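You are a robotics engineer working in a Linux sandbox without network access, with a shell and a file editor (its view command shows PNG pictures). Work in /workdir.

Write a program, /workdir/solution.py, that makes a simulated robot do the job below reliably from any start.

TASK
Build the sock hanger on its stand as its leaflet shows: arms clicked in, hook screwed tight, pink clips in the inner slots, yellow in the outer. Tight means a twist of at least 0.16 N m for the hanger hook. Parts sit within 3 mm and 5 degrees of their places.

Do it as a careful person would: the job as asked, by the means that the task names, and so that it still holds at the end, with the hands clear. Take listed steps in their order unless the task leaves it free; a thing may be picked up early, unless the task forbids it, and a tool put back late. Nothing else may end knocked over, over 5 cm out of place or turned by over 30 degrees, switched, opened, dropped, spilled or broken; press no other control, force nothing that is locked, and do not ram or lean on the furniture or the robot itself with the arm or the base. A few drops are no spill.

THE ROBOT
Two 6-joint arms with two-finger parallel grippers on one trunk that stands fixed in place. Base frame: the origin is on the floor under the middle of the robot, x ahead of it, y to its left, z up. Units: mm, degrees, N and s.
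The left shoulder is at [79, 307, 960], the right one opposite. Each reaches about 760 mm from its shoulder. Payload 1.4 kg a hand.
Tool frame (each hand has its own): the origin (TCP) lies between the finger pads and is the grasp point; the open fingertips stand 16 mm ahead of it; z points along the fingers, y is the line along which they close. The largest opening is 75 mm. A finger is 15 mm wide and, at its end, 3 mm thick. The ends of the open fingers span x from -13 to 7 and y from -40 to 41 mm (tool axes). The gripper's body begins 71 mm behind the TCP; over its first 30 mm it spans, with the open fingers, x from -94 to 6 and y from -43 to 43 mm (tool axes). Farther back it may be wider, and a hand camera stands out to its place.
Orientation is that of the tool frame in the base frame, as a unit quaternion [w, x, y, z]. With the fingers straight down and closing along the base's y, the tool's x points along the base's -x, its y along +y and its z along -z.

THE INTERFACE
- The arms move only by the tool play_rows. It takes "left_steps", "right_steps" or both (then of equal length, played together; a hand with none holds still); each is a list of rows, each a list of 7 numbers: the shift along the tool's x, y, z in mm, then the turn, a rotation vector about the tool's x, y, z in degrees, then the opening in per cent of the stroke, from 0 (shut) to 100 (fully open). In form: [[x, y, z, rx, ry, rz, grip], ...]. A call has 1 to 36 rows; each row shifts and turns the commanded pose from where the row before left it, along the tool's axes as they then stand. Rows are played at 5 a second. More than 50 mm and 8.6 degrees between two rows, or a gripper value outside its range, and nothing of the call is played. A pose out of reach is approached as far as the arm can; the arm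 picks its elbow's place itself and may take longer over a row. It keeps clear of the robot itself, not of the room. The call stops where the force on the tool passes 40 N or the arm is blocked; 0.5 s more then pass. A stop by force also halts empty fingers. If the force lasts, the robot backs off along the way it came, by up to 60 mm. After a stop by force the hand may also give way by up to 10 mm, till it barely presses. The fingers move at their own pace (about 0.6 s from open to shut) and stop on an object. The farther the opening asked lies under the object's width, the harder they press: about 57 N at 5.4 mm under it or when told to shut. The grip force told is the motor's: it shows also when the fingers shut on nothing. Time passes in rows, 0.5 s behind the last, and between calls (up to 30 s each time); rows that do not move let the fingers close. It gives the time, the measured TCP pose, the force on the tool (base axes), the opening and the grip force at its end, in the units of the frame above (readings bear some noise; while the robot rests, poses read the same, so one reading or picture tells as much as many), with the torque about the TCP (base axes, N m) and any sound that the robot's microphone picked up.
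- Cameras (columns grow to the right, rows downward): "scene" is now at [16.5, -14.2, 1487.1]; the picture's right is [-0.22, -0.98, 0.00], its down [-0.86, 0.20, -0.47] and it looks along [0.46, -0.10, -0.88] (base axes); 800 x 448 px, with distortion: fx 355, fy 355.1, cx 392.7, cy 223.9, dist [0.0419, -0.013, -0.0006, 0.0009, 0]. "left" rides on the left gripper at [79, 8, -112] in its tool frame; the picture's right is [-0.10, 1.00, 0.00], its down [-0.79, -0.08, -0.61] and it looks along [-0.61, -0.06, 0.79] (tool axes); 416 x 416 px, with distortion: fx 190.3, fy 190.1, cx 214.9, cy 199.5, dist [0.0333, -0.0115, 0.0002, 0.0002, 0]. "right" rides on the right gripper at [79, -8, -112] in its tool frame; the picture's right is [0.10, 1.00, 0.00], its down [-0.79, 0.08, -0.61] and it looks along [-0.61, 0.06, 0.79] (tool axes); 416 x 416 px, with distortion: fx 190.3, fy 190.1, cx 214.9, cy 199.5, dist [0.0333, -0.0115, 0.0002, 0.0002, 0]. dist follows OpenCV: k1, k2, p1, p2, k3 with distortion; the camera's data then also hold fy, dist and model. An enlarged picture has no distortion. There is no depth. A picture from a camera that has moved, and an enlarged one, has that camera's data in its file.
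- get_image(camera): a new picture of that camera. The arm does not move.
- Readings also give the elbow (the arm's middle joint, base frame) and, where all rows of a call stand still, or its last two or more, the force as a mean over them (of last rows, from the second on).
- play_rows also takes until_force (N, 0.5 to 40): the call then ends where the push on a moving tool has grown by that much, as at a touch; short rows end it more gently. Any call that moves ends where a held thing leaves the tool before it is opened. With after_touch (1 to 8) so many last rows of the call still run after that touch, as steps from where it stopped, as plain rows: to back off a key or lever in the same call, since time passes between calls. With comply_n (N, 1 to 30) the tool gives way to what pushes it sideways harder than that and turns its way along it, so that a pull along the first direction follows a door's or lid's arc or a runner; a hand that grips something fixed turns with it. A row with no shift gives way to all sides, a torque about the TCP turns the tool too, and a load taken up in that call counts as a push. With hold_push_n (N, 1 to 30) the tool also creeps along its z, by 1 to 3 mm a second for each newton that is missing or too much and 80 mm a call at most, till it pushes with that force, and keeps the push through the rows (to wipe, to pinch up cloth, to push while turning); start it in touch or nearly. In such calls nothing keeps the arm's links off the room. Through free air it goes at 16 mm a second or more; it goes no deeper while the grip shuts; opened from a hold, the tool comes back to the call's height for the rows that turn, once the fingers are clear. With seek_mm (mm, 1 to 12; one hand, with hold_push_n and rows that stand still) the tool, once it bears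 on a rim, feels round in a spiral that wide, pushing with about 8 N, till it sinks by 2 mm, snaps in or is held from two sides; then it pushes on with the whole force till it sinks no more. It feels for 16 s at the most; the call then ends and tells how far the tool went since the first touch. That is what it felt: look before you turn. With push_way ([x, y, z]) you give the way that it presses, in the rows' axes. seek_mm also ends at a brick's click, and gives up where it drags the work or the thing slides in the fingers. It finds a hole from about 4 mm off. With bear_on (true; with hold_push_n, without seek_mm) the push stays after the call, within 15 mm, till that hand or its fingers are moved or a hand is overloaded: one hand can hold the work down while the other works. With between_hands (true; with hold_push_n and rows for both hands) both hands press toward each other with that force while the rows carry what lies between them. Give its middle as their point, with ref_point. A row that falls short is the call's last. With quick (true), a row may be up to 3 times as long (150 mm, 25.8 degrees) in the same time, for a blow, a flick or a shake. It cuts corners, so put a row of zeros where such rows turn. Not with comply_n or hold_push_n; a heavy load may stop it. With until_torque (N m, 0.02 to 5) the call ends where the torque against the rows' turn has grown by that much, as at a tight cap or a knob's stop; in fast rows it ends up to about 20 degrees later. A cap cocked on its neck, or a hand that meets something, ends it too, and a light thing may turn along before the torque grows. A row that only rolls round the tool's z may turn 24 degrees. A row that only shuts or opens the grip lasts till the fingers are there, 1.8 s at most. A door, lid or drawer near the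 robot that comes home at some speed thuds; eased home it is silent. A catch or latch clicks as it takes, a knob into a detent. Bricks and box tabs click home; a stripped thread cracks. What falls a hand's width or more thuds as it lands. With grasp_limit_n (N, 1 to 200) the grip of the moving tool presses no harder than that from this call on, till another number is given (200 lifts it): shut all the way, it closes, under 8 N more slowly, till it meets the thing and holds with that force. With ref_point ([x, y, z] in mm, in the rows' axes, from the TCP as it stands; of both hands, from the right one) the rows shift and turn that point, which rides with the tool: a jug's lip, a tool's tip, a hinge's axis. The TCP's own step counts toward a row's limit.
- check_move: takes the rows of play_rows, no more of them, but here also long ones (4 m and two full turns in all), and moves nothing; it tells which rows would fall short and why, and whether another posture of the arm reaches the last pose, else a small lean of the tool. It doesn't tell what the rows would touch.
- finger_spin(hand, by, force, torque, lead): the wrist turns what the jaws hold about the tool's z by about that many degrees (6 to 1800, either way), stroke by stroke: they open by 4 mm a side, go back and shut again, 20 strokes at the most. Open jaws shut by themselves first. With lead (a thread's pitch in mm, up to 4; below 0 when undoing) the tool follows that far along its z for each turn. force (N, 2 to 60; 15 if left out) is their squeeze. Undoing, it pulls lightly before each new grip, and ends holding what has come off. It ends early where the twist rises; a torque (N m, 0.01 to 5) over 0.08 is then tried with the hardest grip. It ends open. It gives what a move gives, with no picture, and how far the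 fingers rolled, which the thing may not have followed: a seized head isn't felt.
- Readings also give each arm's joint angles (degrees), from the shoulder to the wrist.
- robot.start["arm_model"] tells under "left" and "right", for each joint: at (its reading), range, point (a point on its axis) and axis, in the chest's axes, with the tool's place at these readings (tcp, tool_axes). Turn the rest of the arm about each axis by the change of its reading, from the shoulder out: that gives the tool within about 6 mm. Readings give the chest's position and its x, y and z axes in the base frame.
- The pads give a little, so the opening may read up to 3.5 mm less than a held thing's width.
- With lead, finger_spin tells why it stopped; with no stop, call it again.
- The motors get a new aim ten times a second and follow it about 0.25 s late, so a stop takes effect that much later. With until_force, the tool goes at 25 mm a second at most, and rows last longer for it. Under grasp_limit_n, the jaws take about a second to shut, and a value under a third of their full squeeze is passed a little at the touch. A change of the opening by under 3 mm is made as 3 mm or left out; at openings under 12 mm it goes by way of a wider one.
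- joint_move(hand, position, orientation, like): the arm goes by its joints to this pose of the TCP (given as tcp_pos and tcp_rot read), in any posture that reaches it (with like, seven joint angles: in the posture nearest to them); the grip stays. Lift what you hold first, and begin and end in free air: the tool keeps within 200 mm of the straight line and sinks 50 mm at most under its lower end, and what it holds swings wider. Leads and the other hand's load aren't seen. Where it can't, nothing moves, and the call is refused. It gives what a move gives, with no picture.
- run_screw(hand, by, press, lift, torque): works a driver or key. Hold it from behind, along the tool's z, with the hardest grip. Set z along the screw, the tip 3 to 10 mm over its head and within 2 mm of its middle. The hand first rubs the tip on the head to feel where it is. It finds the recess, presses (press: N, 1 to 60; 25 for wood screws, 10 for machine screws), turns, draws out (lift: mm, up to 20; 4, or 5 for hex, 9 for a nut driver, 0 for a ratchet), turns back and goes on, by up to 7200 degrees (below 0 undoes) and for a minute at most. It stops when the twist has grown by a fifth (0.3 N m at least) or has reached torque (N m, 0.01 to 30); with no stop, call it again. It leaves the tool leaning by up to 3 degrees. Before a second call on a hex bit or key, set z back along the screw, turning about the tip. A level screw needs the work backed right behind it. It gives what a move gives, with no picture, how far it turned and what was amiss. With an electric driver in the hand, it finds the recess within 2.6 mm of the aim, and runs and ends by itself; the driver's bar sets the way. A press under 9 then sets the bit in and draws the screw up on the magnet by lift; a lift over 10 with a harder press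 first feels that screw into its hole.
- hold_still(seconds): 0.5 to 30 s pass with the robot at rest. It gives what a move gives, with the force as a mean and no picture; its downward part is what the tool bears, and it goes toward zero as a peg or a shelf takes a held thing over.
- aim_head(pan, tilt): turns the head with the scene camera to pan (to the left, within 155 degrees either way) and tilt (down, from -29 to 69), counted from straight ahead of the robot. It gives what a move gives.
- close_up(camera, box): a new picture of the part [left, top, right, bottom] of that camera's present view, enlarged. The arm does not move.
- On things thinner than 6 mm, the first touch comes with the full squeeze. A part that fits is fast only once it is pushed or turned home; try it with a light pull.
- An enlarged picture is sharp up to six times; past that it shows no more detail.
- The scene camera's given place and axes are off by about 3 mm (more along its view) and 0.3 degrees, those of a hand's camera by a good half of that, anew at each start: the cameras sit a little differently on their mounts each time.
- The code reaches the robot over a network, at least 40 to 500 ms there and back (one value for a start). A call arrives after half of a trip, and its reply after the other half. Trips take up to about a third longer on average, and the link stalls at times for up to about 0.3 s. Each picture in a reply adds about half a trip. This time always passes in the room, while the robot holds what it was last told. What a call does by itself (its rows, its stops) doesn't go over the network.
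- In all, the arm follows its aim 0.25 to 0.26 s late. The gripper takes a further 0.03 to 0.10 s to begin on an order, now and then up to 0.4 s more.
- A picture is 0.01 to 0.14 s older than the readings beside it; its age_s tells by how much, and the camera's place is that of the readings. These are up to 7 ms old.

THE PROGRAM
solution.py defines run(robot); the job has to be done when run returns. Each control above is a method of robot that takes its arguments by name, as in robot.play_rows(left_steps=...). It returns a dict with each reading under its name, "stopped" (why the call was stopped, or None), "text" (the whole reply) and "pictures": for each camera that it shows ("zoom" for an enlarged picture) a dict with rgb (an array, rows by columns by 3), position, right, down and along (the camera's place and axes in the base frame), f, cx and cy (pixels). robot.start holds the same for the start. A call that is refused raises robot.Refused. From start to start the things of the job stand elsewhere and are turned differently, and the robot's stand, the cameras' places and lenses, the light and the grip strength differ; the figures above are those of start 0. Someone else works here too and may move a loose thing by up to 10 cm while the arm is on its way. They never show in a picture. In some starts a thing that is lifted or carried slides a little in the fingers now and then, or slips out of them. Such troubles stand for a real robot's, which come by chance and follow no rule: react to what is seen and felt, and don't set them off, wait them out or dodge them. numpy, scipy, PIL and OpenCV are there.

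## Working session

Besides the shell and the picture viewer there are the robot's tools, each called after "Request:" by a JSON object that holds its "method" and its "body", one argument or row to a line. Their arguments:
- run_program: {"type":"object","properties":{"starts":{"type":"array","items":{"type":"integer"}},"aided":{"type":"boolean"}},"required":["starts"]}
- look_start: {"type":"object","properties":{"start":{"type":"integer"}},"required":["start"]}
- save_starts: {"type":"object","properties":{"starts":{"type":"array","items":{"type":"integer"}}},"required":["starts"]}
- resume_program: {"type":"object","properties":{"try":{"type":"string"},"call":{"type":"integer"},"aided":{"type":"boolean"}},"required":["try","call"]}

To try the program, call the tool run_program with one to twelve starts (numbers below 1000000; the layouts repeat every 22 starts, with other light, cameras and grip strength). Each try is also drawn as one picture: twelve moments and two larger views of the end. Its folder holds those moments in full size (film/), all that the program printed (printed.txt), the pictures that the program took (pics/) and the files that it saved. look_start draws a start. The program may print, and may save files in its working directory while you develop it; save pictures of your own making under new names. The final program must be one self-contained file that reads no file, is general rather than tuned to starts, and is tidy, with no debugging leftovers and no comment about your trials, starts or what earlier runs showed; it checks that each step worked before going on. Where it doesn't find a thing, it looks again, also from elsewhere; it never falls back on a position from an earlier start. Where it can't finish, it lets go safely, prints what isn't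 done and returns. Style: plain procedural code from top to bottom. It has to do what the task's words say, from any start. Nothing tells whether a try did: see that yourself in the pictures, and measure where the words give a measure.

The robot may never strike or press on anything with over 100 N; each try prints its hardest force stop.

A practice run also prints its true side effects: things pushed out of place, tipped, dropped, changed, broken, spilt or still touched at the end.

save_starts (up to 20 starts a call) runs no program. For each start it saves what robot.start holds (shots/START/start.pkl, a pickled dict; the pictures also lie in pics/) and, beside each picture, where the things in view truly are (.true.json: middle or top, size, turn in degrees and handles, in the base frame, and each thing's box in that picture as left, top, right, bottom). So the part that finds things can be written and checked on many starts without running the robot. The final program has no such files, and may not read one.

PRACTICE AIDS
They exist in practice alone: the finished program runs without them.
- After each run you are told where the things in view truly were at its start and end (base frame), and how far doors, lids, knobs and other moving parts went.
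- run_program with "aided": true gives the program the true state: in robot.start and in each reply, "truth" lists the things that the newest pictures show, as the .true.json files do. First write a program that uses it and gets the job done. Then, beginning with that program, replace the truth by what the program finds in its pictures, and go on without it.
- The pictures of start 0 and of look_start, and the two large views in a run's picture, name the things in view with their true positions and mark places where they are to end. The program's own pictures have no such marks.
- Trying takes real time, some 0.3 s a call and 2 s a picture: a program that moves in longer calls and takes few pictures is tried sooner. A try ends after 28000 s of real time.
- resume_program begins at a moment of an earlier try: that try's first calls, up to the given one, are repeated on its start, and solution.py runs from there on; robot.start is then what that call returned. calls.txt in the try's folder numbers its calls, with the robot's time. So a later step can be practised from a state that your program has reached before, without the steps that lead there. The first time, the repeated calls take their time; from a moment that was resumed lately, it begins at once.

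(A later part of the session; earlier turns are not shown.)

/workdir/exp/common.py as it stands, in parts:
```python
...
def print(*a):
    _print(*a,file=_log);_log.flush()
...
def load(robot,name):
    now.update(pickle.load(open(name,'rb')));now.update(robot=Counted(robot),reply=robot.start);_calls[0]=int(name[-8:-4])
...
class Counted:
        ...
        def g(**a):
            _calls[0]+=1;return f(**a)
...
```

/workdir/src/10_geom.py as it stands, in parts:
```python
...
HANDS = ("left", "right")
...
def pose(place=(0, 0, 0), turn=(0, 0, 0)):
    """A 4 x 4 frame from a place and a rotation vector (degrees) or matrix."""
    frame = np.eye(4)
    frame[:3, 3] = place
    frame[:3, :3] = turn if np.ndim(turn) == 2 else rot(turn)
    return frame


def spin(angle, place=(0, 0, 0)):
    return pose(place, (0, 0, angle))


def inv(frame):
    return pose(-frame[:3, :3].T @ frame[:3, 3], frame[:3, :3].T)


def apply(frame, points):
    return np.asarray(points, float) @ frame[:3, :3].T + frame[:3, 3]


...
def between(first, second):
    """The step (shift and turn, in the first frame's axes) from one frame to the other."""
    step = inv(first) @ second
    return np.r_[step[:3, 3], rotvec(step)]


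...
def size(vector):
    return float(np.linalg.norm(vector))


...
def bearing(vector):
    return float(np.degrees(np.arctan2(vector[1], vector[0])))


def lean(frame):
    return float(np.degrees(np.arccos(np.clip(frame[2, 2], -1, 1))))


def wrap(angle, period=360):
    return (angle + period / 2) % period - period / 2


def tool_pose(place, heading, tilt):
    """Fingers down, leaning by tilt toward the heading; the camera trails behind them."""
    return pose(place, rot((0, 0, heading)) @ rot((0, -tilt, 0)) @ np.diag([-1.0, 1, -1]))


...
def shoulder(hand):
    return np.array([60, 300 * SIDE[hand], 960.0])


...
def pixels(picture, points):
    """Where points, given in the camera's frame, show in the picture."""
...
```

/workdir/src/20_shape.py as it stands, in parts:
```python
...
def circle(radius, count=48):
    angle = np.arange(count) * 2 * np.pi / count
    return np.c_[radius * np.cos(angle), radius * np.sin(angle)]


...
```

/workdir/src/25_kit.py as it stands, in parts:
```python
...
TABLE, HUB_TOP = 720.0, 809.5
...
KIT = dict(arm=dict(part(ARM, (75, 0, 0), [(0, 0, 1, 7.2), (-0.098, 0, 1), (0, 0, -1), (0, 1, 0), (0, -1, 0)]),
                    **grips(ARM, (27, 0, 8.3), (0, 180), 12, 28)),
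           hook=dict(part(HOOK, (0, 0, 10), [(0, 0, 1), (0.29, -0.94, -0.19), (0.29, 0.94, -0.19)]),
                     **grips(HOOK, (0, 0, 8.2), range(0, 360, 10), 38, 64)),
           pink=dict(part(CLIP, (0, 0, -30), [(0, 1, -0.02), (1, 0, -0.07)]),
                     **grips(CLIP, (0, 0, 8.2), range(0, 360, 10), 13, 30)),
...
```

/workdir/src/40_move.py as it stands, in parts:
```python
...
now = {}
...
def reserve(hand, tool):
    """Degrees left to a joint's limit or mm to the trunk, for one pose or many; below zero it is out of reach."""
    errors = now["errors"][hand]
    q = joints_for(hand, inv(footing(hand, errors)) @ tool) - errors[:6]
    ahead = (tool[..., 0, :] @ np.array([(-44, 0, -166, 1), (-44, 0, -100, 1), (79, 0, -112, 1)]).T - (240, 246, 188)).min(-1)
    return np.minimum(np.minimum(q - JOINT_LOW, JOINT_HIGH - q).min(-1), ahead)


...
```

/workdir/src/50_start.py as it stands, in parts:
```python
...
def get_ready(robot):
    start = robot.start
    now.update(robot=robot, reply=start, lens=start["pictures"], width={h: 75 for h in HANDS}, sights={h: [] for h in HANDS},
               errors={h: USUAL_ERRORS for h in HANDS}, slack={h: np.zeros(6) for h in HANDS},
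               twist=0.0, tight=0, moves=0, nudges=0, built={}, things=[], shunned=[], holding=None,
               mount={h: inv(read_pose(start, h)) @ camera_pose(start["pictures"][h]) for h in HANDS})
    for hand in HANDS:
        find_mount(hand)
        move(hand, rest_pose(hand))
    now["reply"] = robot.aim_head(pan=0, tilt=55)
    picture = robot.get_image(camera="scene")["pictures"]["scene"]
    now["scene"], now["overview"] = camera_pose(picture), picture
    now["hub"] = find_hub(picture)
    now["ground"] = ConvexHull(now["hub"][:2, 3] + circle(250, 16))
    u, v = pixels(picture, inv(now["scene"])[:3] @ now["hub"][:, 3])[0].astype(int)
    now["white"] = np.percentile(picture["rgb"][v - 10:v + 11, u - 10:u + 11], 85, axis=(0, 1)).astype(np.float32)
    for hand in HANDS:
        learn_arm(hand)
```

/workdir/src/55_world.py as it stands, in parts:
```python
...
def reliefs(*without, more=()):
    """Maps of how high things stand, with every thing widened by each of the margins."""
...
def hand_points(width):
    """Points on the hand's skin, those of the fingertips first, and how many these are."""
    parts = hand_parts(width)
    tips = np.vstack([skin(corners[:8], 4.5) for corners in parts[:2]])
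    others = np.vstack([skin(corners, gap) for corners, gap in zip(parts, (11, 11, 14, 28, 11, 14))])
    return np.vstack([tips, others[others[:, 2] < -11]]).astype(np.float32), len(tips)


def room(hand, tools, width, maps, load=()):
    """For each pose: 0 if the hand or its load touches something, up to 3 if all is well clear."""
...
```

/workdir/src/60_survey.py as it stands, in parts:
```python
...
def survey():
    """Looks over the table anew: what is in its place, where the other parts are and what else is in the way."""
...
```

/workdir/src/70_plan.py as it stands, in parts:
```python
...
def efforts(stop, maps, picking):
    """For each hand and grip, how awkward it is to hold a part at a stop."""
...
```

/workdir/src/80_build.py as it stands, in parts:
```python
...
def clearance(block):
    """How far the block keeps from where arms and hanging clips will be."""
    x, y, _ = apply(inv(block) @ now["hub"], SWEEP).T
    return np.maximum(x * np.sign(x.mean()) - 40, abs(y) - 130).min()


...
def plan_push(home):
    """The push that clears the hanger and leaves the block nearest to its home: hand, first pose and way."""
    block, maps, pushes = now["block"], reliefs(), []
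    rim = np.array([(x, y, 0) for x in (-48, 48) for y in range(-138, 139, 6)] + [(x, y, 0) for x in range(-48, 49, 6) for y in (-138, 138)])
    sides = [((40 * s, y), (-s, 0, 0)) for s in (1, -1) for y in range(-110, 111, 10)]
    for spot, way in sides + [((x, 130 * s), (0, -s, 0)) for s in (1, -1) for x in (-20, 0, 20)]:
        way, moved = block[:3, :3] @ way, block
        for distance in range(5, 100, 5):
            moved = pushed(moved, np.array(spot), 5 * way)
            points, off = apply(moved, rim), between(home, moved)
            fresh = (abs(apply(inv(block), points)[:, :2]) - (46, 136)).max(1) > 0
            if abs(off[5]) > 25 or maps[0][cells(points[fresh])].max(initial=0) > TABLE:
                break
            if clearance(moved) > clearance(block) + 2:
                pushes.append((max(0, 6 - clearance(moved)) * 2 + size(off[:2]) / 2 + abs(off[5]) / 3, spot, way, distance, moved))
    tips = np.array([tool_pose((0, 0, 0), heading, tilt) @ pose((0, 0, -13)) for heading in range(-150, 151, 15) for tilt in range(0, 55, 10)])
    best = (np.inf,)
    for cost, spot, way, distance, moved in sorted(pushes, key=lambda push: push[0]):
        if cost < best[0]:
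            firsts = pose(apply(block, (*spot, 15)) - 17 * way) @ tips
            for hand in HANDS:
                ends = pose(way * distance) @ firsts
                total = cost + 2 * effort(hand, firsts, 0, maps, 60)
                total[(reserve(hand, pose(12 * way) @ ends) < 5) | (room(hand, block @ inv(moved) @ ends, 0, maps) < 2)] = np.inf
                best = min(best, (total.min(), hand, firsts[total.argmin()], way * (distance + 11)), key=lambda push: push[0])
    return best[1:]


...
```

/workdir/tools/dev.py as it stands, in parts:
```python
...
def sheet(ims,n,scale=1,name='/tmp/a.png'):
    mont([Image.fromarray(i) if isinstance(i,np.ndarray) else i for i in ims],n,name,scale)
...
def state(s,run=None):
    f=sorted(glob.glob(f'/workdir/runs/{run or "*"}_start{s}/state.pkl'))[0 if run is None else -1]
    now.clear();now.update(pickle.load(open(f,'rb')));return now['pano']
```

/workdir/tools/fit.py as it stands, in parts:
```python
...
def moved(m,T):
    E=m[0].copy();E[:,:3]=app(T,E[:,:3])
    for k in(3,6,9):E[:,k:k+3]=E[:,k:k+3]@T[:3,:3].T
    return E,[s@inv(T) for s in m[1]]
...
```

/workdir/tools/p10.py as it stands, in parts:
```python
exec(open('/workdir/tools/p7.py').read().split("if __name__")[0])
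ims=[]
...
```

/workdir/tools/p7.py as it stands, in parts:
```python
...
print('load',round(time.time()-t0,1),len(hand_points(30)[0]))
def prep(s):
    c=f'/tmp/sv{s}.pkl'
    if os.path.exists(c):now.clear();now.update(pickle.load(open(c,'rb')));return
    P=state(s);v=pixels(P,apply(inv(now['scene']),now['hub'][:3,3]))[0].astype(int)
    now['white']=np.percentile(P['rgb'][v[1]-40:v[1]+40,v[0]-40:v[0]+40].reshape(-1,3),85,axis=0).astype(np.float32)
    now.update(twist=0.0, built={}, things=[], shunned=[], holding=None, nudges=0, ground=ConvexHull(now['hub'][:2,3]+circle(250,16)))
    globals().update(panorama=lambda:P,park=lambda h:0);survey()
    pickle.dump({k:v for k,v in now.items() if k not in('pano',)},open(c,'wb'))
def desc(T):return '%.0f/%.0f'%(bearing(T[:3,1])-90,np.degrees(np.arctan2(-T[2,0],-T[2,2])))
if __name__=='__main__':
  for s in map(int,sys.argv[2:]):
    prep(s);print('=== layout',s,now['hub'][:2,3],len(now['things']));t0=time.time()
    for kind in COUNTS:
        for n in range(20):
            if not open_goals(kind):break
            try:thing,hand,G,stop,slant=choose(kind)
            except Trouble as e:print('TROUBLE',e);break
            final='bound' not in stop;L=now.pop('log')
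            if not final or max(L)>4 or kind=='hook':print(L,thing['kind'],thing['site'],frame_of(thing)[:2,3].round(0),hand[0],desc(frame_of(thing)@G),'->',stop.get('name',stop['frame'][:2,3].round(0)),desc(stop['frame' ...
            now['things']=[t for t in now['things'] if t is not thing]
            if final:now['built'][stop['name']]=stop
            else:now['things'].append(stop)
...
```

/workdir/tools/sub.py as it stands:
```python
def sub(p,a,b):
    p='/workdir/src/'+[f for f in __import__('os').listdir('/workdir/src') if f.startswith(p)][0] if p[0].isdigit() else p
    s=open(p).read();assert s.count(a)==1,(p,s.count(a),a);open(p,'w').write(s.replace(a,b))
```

View /tmp/a.png

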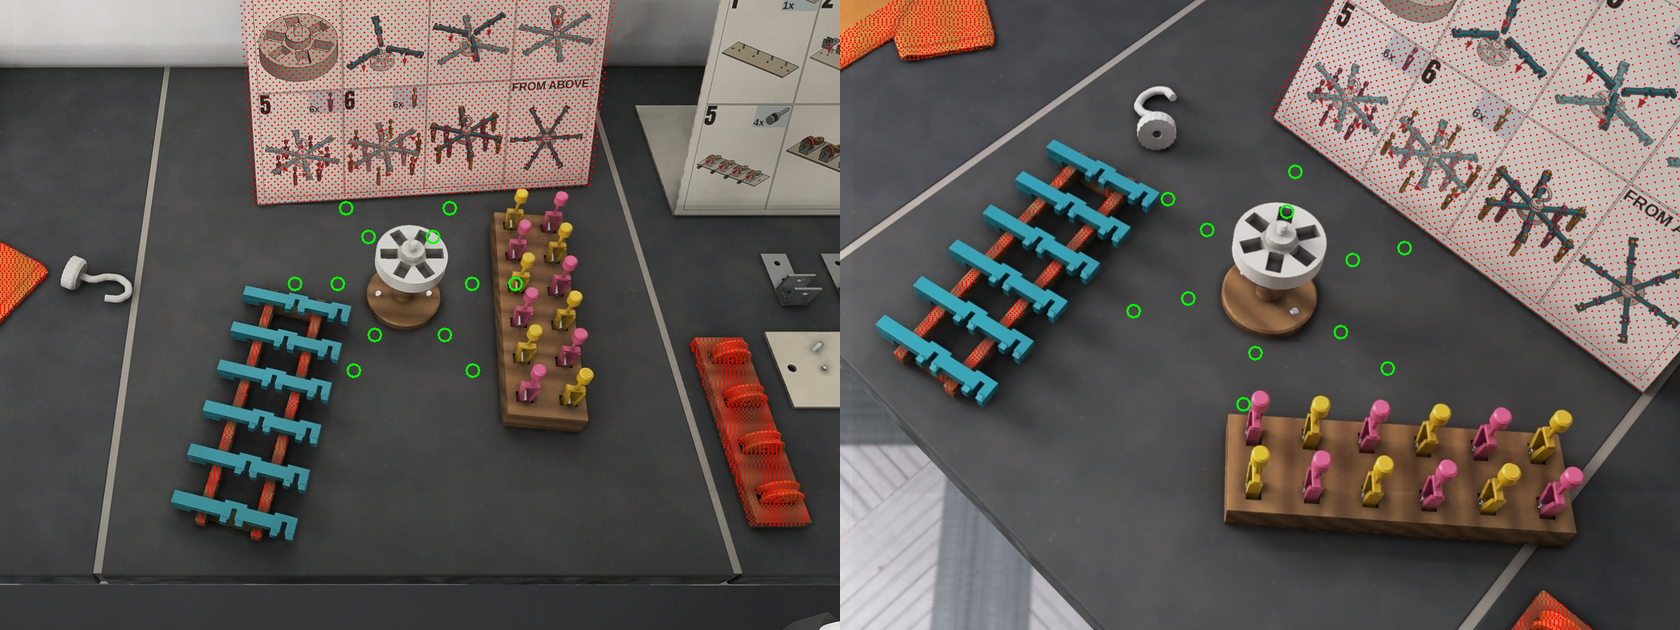

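```bash
cd /workdir; python3 - <<'E'
import sys;sys.path.insert(0,'tools')
from sub import sub
sub('80',"""            points, off = apply(moved, rim), between(home, moved)
""","""            points, off, turn = apply(moved, rim), size(moved[:2, 3] - home[:2, 3]), abs(wrap(between(home, moved)[5], 180))
""")
sub('80',"if abs(off[5]) > 25 or","if turn > 25 or")
sub('80',"size(off[:2]) / 2 + abs(off[5]) / 3","off / 2 + turn / 3")
s=open('tools/p7.py').read()
a=s.index("def prep(s):");b=s.index("def desc(T)")
s=s[:a]+'''def prep(s):
    c=f'/tmp/sv{s}.pkl'
    if os.path.exists(c):now.clear();now.update(pickle.load(open(c,'rb')));return
    f=glob.glob(f'runs/03[56]_start{s}/ready*')
    if f:now.clear();now.update(pickle.load(open(f[0],'rb')))
    else:
        f=sorted(glob.glob(f'runs/033_start{s}/at*.pkl'))
        if f:
            now.clear();now.update(pickle.load(open(f[0],'rb')));g=[g for g in sorted(glob.glob(f'runs/033_start{s}/pano*')) if g[-8:-4]<=f[0][-8:-4]][-1]
            P=dict(f=4*now['lens']['scene']['f'],cx=1120.,cy=460.,rgb=cv2.imread(g)[:,:,::-1].copy())
        else:
            P=state(s);v=pixels(P,apply(inv(now['scene']),now['hub'][:3,3]))[0].astype(int)
            now['white']=np.percentile(P['rgb'][v[1]-40:v[1]+40,v[0]-40:v[0]+40].reshape(-1,3),85,axis=0).astype(np.float32)
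        now.update(twist=0.0, built={}, things=[], shunned=[], holding=None, nudges=0, ground=ConvexHull(now['hub'][:2,3]+circle(250,16)))
        globals().update(panorama=lambda:P,park=lambda h:0);survey()
    if clearance(now['block'])<-8:
        d=now['block'][:3,0]*np.sign(now['block'][:3,0]@(now['block']-now['hub'])[:3,3])*(3-clearance(now['block']));now['block']=pose(d)@now['block']
        for t in now['things']:
            if t['site']=='hole':t['frame']=pose(d)@t['frame']
    pickle.dump({k:v for k,v in now.items() if k not in('pano',)},open(c,'wb'))
'''+s[b:]
open('tools/p7.py','w').write(s)
E
rm -f /tmp/sv*.pkl; cat > tools/p11.py <<'E'
exec(open('/workdir/tools/p7.py').read().split("if __name__")[0])
for s in range(22):
    prep(s);out=[]
    for t in now['things']:
        if t['site']=='table':
            e=efforts(t,reliefs(t),True).min();kit=KIT[t['kind']];tools=t['frame']@kit['grips'];u=kit['fine']&(tools[...,2,2]<-.49)
            if e>2:out.append((t['kind'],apply(t['frame'],kit['spot'])[:2].round().tolist(),round(bearing(t['frame'][:3,0])),round(lean(t['frame'])),round(e,1),[round(max(reserve(h,tools[u&(abs(tools[...,2,1])<r)]).max() for h in HANDS)) for r in(.2,.4,.55)]))
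    print(s,now['hub'][:2,3].round(),out)
E
python3 tools/p11.py | grep -v leaflet
```

```text
load 2.2 897
0 [555. -69.] [('hook', [620.0, 98.0], -165, 101, np.float64(3.5), [9, 50, 52])]
1 [548.  99.] [('arm', [187.0, 271.0], 33, 6, np.float64(3.0), [6, 6, 6])]
2 [605. -69.] []
3 [556. -19.] []
4 [508. -15.] []
5 [606. -21.] [('arm', [615.0, 254.0], -81, 0, np.float64(inf), [1, 1, 1]), ('hook', [703.0, 279.0], -13, 100, np.float64(inf), [-76, -34, 18])]
6 [514. -72.] []
7 [545.  92.] [('arm', [206.0, 124.0], -41, 0, np.float64(2.8), [16, 16, 16])]
8 [ 506. -125.] []
9 [560. -73.] []
10 [ 520. -121.] [('arm', [674.0, 70.0], -124, 1, np.float64(inf), [-20, -20, -20]), ('arm', [633.0, 97.0], -124, 1, np.float64(inf), [17, 17, 17]), ('hook', [704.0, -23.0], -86, 100, np.float64(inf), [-30, -22, -16])]
11 [602. -20.] [('arm', [589.0, 242.0], -100, 0, np.float64(3.6), [7, 7, 7])]
12 [ 525. -125.] [('arm', [643.0, 9.0], -151, 1, np.float64(inf), [51, 51, 51]), ('hook', [734.0, 58.0], 45, 1, np.float64(inf), [-1, -1, -1])]
13 [506.  34.] [('hook', [662.0, 322.0], 156, 101, np.float64(4.8), [11, 50, 57])]
14 [502. -75.] []
15 [556. -66.] []
16 [551. -63.] [('hook', [644.0, 98.0], 151, 101, np.float64(inf), [-16, 29, 45])]
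17 [511. -71.] []
18 [608. -65.] [('arm', [588.0, 225.0], -95, 1, np.float64(3.4), [7, 7, 7])]
19 [ 562. -116.] []
20 [552. -21.] []
21 [610. -64.] []
```

```bash
cd /workdir; cat > tools/p12.py <<'E'
exec(open('/workdir/tools/p7.py').read().split("if __name__")[0])
ims=[]
for s in range(22):
    prep(s);p=now['overview'];w=now['clutter'][:109*77].reshape(77,109,3);yaw=bearing(w[0,0]-w[0,-1])-90
    x,y=np.meshgrid(np.arange(300,-520,-3.),np.arange(480,-480,-3.),indexing='ij')
    P=apply(spin(yaw,(*now['hub'][:2,3],TABLE)),np.c_[x.ravel(),y.ravel(),0*x.ravel()])
    u=pixels(p,apply(inv(now['scene']),P)).reshape(*x.shape,2).astype(np.float32);im=cv2.remap(p['rgb'],u[...,0],u[...,1],1)
    im=(255*(im/255.)**.7).astype(np.uint8)
    cv2.circle(im,(160,100),83,(0,255,0));cv2.circle(im,(160,100),107,(255,0,0));cv2.putText(im,f'{s} {yaw:.0f}',(5,20),0,.6,(255,0,0),2);ims.append(im)
sheet(ims,6,1)
E
python3 tools/p12.py
```

```text
load 2.2 897Traceback (most recent call last):
  File "/workdir/tools/p12.py", line 4, in <module>
    prep(s);p=now['overview'];w=now['clutter'][:109*77].reshape(77,109,3);yaw=bearing(w[0,0]-w[0,-1])-90
              ~~~^^^^^^^^^^^^
KeyError: 'overview'
```

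```bash
cd /workdir; sed -i "s/prep(s);p=now\['overview'\];/prep(s)\n    if 'overview' not in now:continue\n    p=now['overview'];/" tools/p12.py; python3 tools/p12.py
```

```text
load 2.0 897
```

View /tmp/a.png

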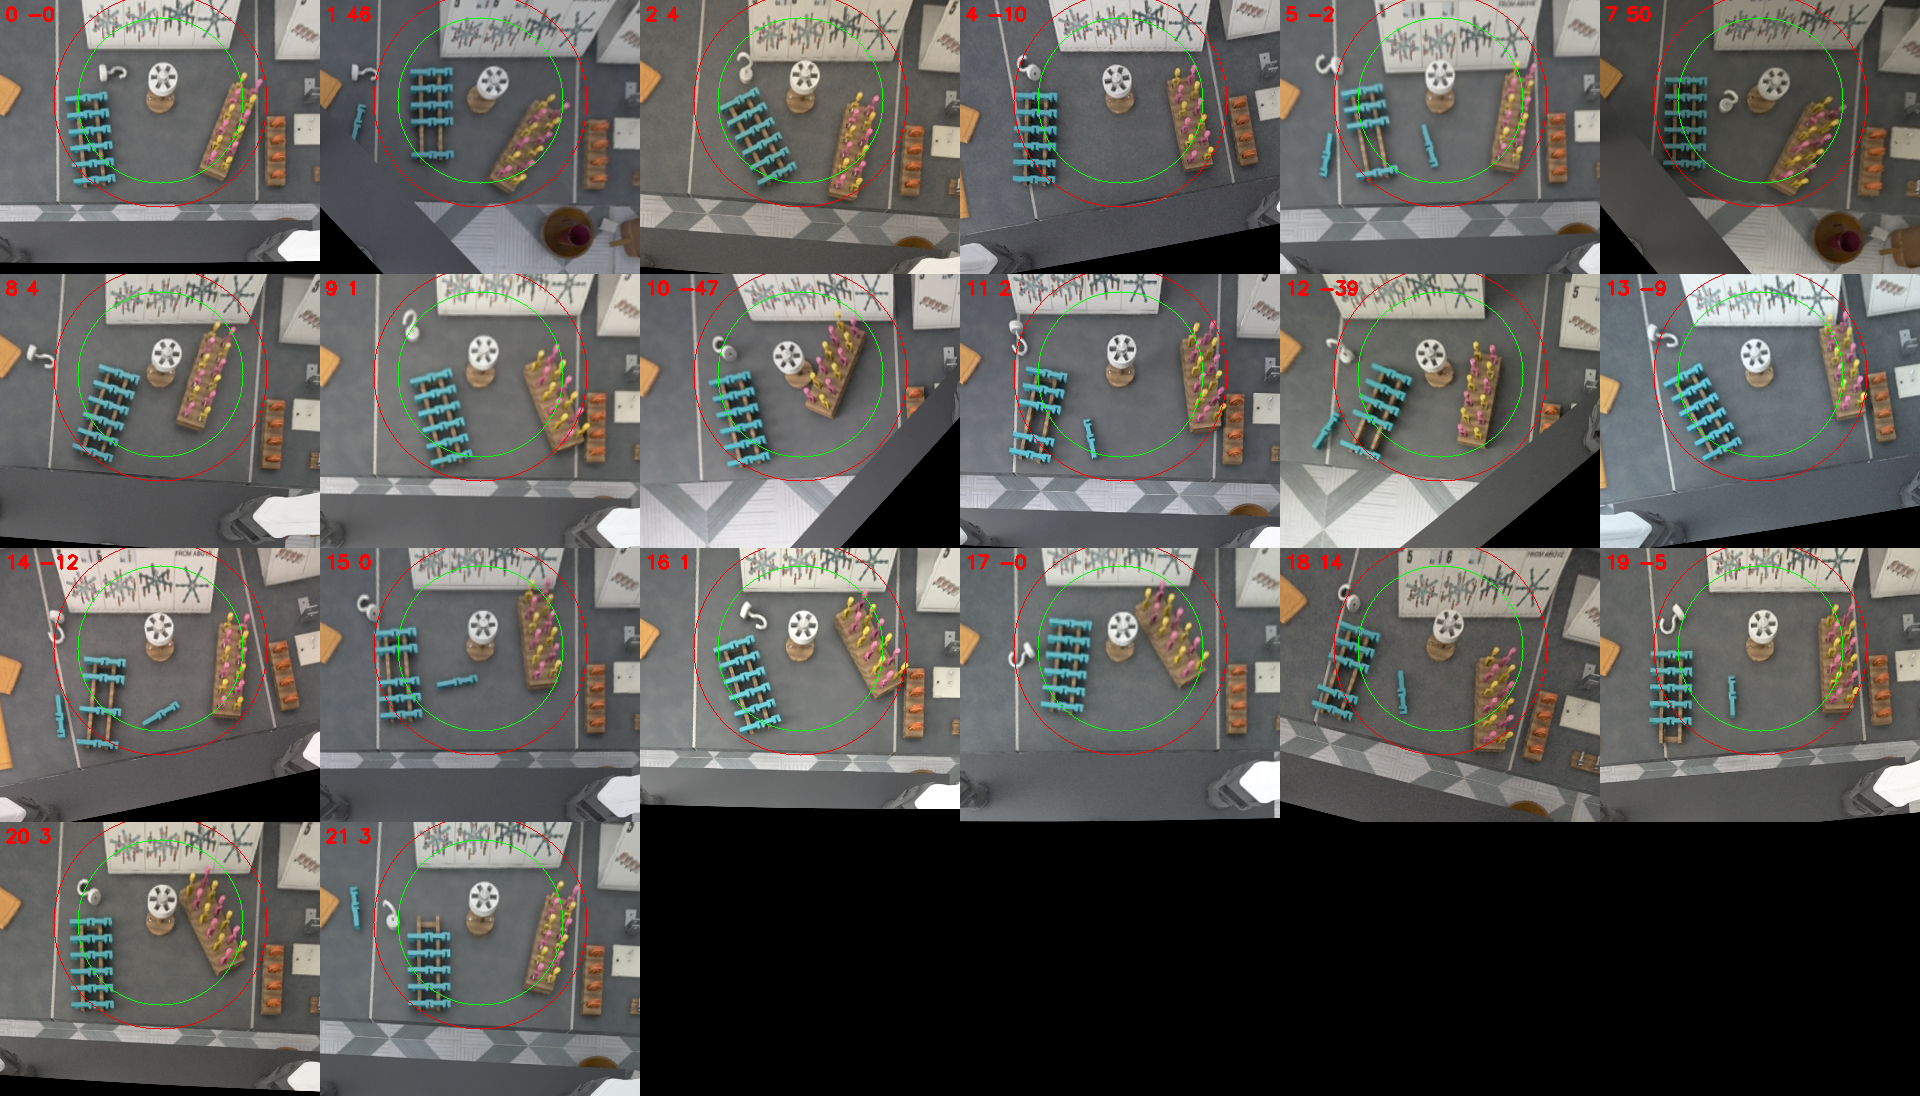

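```bash
cd /workdir; cat > tools/p13.py <<'E'
exec(open('/workdir/tools/p7.py').read().split("if __name__")[0])
def explore(t):
    kit=KIT[t['kind']];F=t['frame'];P=apply(F,kit['bulk']);maps=reliefs(t);res=[]
    spots=P[np.unique(np.round(P/7),axis=0,return_index=True)[1]]
    for h in HANDS:
        a0=bearing(P.mean(0)-shoulder(h))
        R=np.array([tool_pose((0,0,0),a0+a,tl)@spin(sp) for a in(-15,0,15) for tl in range(20,75,5) for sp in range(-110,111,10)])
        for sp in spots:
            T=pose(sp)@R@pose((0,0,-12));rs=reserve(h,T)
            for tool,r in zip(T[rs>4],rs[rs>4]):
                L=apply(inv(tool),P);B=L[(abs(L[:,0])<5.5)&(L[:,2]<15)&(L[:,2]>-10)]
                if len(B)<5:continue
                lo=B[B[:,1]<B[:,1].min()+.8].mean(0);hi=B[B[:,1]>B[:,1].max()-.8].mean(0);th=hi[1]-lo[1]
                if th<5 or th>50:continue
                skew=np.degrees(np.arctan2(np.hypot(*(hi-lo)[[0,2]]),th));tool=tool@pose((0,(hi+lo)[1]/2,0))
                H=apply(tool,hand_points(round(th+10))[0])
                if H[:,2].min()<TABLE+1.5 or skew>40:continue
                res.append((r,skew,th,h,tool,sp))
    res=[x for x in res if room(x[3],x[4][None],x[2]+10,maps)[0]>0]
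    for lim in(10,20,30,40):
        rr=sorted([x for x in res if x[1]<lim],key=lambda x:-x[0])
        for x in rr[:1]:print('  skew<',lim,len(rr),'res %.0f skew %.0f thick %.0f'%x[:3],x[3],'tilt %.0f yz %.2f'%(180-lean(x[4]),x[4][2,1]),apply(inv(F),x[5]))
for s in(10,12,5,16):
    prep(s)
    for t in now['things']:
        if t['site']=='table' and t['kind']=='hook':
            print(s,t['kind'],t['frame'][:3,3],t['frame'][:3,2]);explore(t)
E
timeout 550 python3 tools/p13.py
```

```text
load 2.5 897
10 hook [695.89 -23.37 739.89] [ 0.98  0.02 -0.18]
  skew< 10 2346 res 39 skew 7 thick 23 right tilt 65 yz 0.69 [ 13.92 -12.5    0.2 ]
  skew< 20 3946 res 39 skew 7 thick 23 right tilt 65 yz 0.69 [ 13.92 -12.5    0.2 ]
  skew< 30 4402 res 41 skew 28 thick 14 right tilt 65 yz -0.78 [17.01 -3.12  0.2 ]
  skew< 40 4571 res 41 skew 28 thick 14 right tilt 65 yz -0.78 [17.01 -3.12  0.2 ]
12 hook [734.31  57.62 718.96] [ 0.01 -0.01  1.  ]
  skew< 10 2561 res 38 skew 7 thick 24 left tilt 70 yz 0.88 [-15.46   0.    69.36]
  skew< 20 4507 res 38 skew 7 thick 24 left tilt 70 yz 0.88 [-15.46   0.    69.36]
  skew< 30 6058 res 38 skew 7 thick 24 left tilt 70 yz 0.88 [-15.46   0.    69.36]
  skew< 40 7523 res 38 skew 7 thick 24 left tilt 70 yz 0.88 [-15.46   0.    69.36]
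5 hook [700.94 271.7  738.74] [ 0.28  0.94 -0.17]
  skew< 10 9928 res 59 skew 2 thick 14 left tilt 55 yz 0.63 [ -7.73 -17.19   0.2 ]
  skew< 20 15036 res 59 skew 20 thick 14 left tilt 55 yz -0.63 [ -7.73 -17.19   0.2 ]
  skew< 30 17482 res 59 skew 20 thick 14 left tilt 55 yz -0.63 [ -7.73 -17.19   0.2 ]
  skew< 40 18130 res 59 skew 20 thick 14 left tilt 55 yz -0.63 [ -7.73 -17.19   0.2 ]
16 hook [648.03 104.55 741.76] [-0.53 -0.83 -0.2 ]
  skew< 10 11573 res 62 skew 2 thick 20 left tilt 55 yz -0.53 [ 13.92 -12.5    9.63]
  skew< 20 18813 res 62 skew 2 thick 20 left tilt 55 yz -0.53 [ 13.92 -12.5    9.63]
  skew< 30 21780 res 62 skew 2 thick 20 left tilt 55 yz -0.53 [ 13.92 -12.5    9.63]
  skew< 40 23222 res 62 skew 2 thick 20 left tilt 55 yz -0.53 [ 13.92 -12.5    9.63]
```

```bash
cd /workdir; python3 - <<'E'
import sys;sys.path.insert(0,'tools')
from sub import sub
sub('tools/p13.py',"""                if th<5 or th>50:continue
""","""                if th<5 or th>50:continue
                D=L[(abs(L[:,0])<8)&(L[:,2]<19)&(L[:,2]>-10),1];S=L[(abs(L[:,0])<4)&(L[:,2]<13)&(L[:,2]>-10),1]
                if len(S)<5 or max(D.max()-S.max(),S.min()-D.min())>2.5:continue
""")
sub('tools/p13.py',"rr[:1]","rr[:1]+rr[len(rr)//10:][:1]")
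sub('tools/p13.py',"(10,20,30,40)","(15,30)")
sub('tools/p13.py',"for s in(10,12,5,16)","for s in(10,12)")
E
timeout 550 python3 tools/p13.py
```

```text
load 1.8 897
10 hook [695.89 -23.37 739.89] [ 0.98  0.02 -0.18]
  skew< 15 316 res 31 skew 5 thick 37 right tilt 60 yz 0.56 [7.73 4.69 0.2 ]
  skew< 15 316 res 23 skew 4 thick 37 right tilt 55 yz 0.53 [15.46  6.25  1.77]
  skew< 30 343 res 31 skew 5 thick 37 right tilt 60 yz 0.56 [7.73 4.69 0.2 ]
  skew< 30 343 res 23 skew 4 thick 37 right tilt 55 yz 0.53 [15.46  6.25  1.77]
12 hook [734.31  57.62 718.96] [ 0.01 -0.01  1.  ]
  skew< 15 800 res 36 skew 11 thick 39 left tilt 70 yz 0.88 [-15.46   0.    48.93]
  skew< 15 800 res 29 skew 6 thick 42 left tilt 70 yz 0.72 [ 3.09 -3.12 69.36]
  skew< 30 1030 res 36 skew 11 thick 39 left tilt 70 yz 0.88 [-15.46   0.    48.93]
  skew< 30 1030 res 28 skew 2 thick 43 left tilt 70 yz 0.72 [-13.91  -3.12  39.5 ]
```

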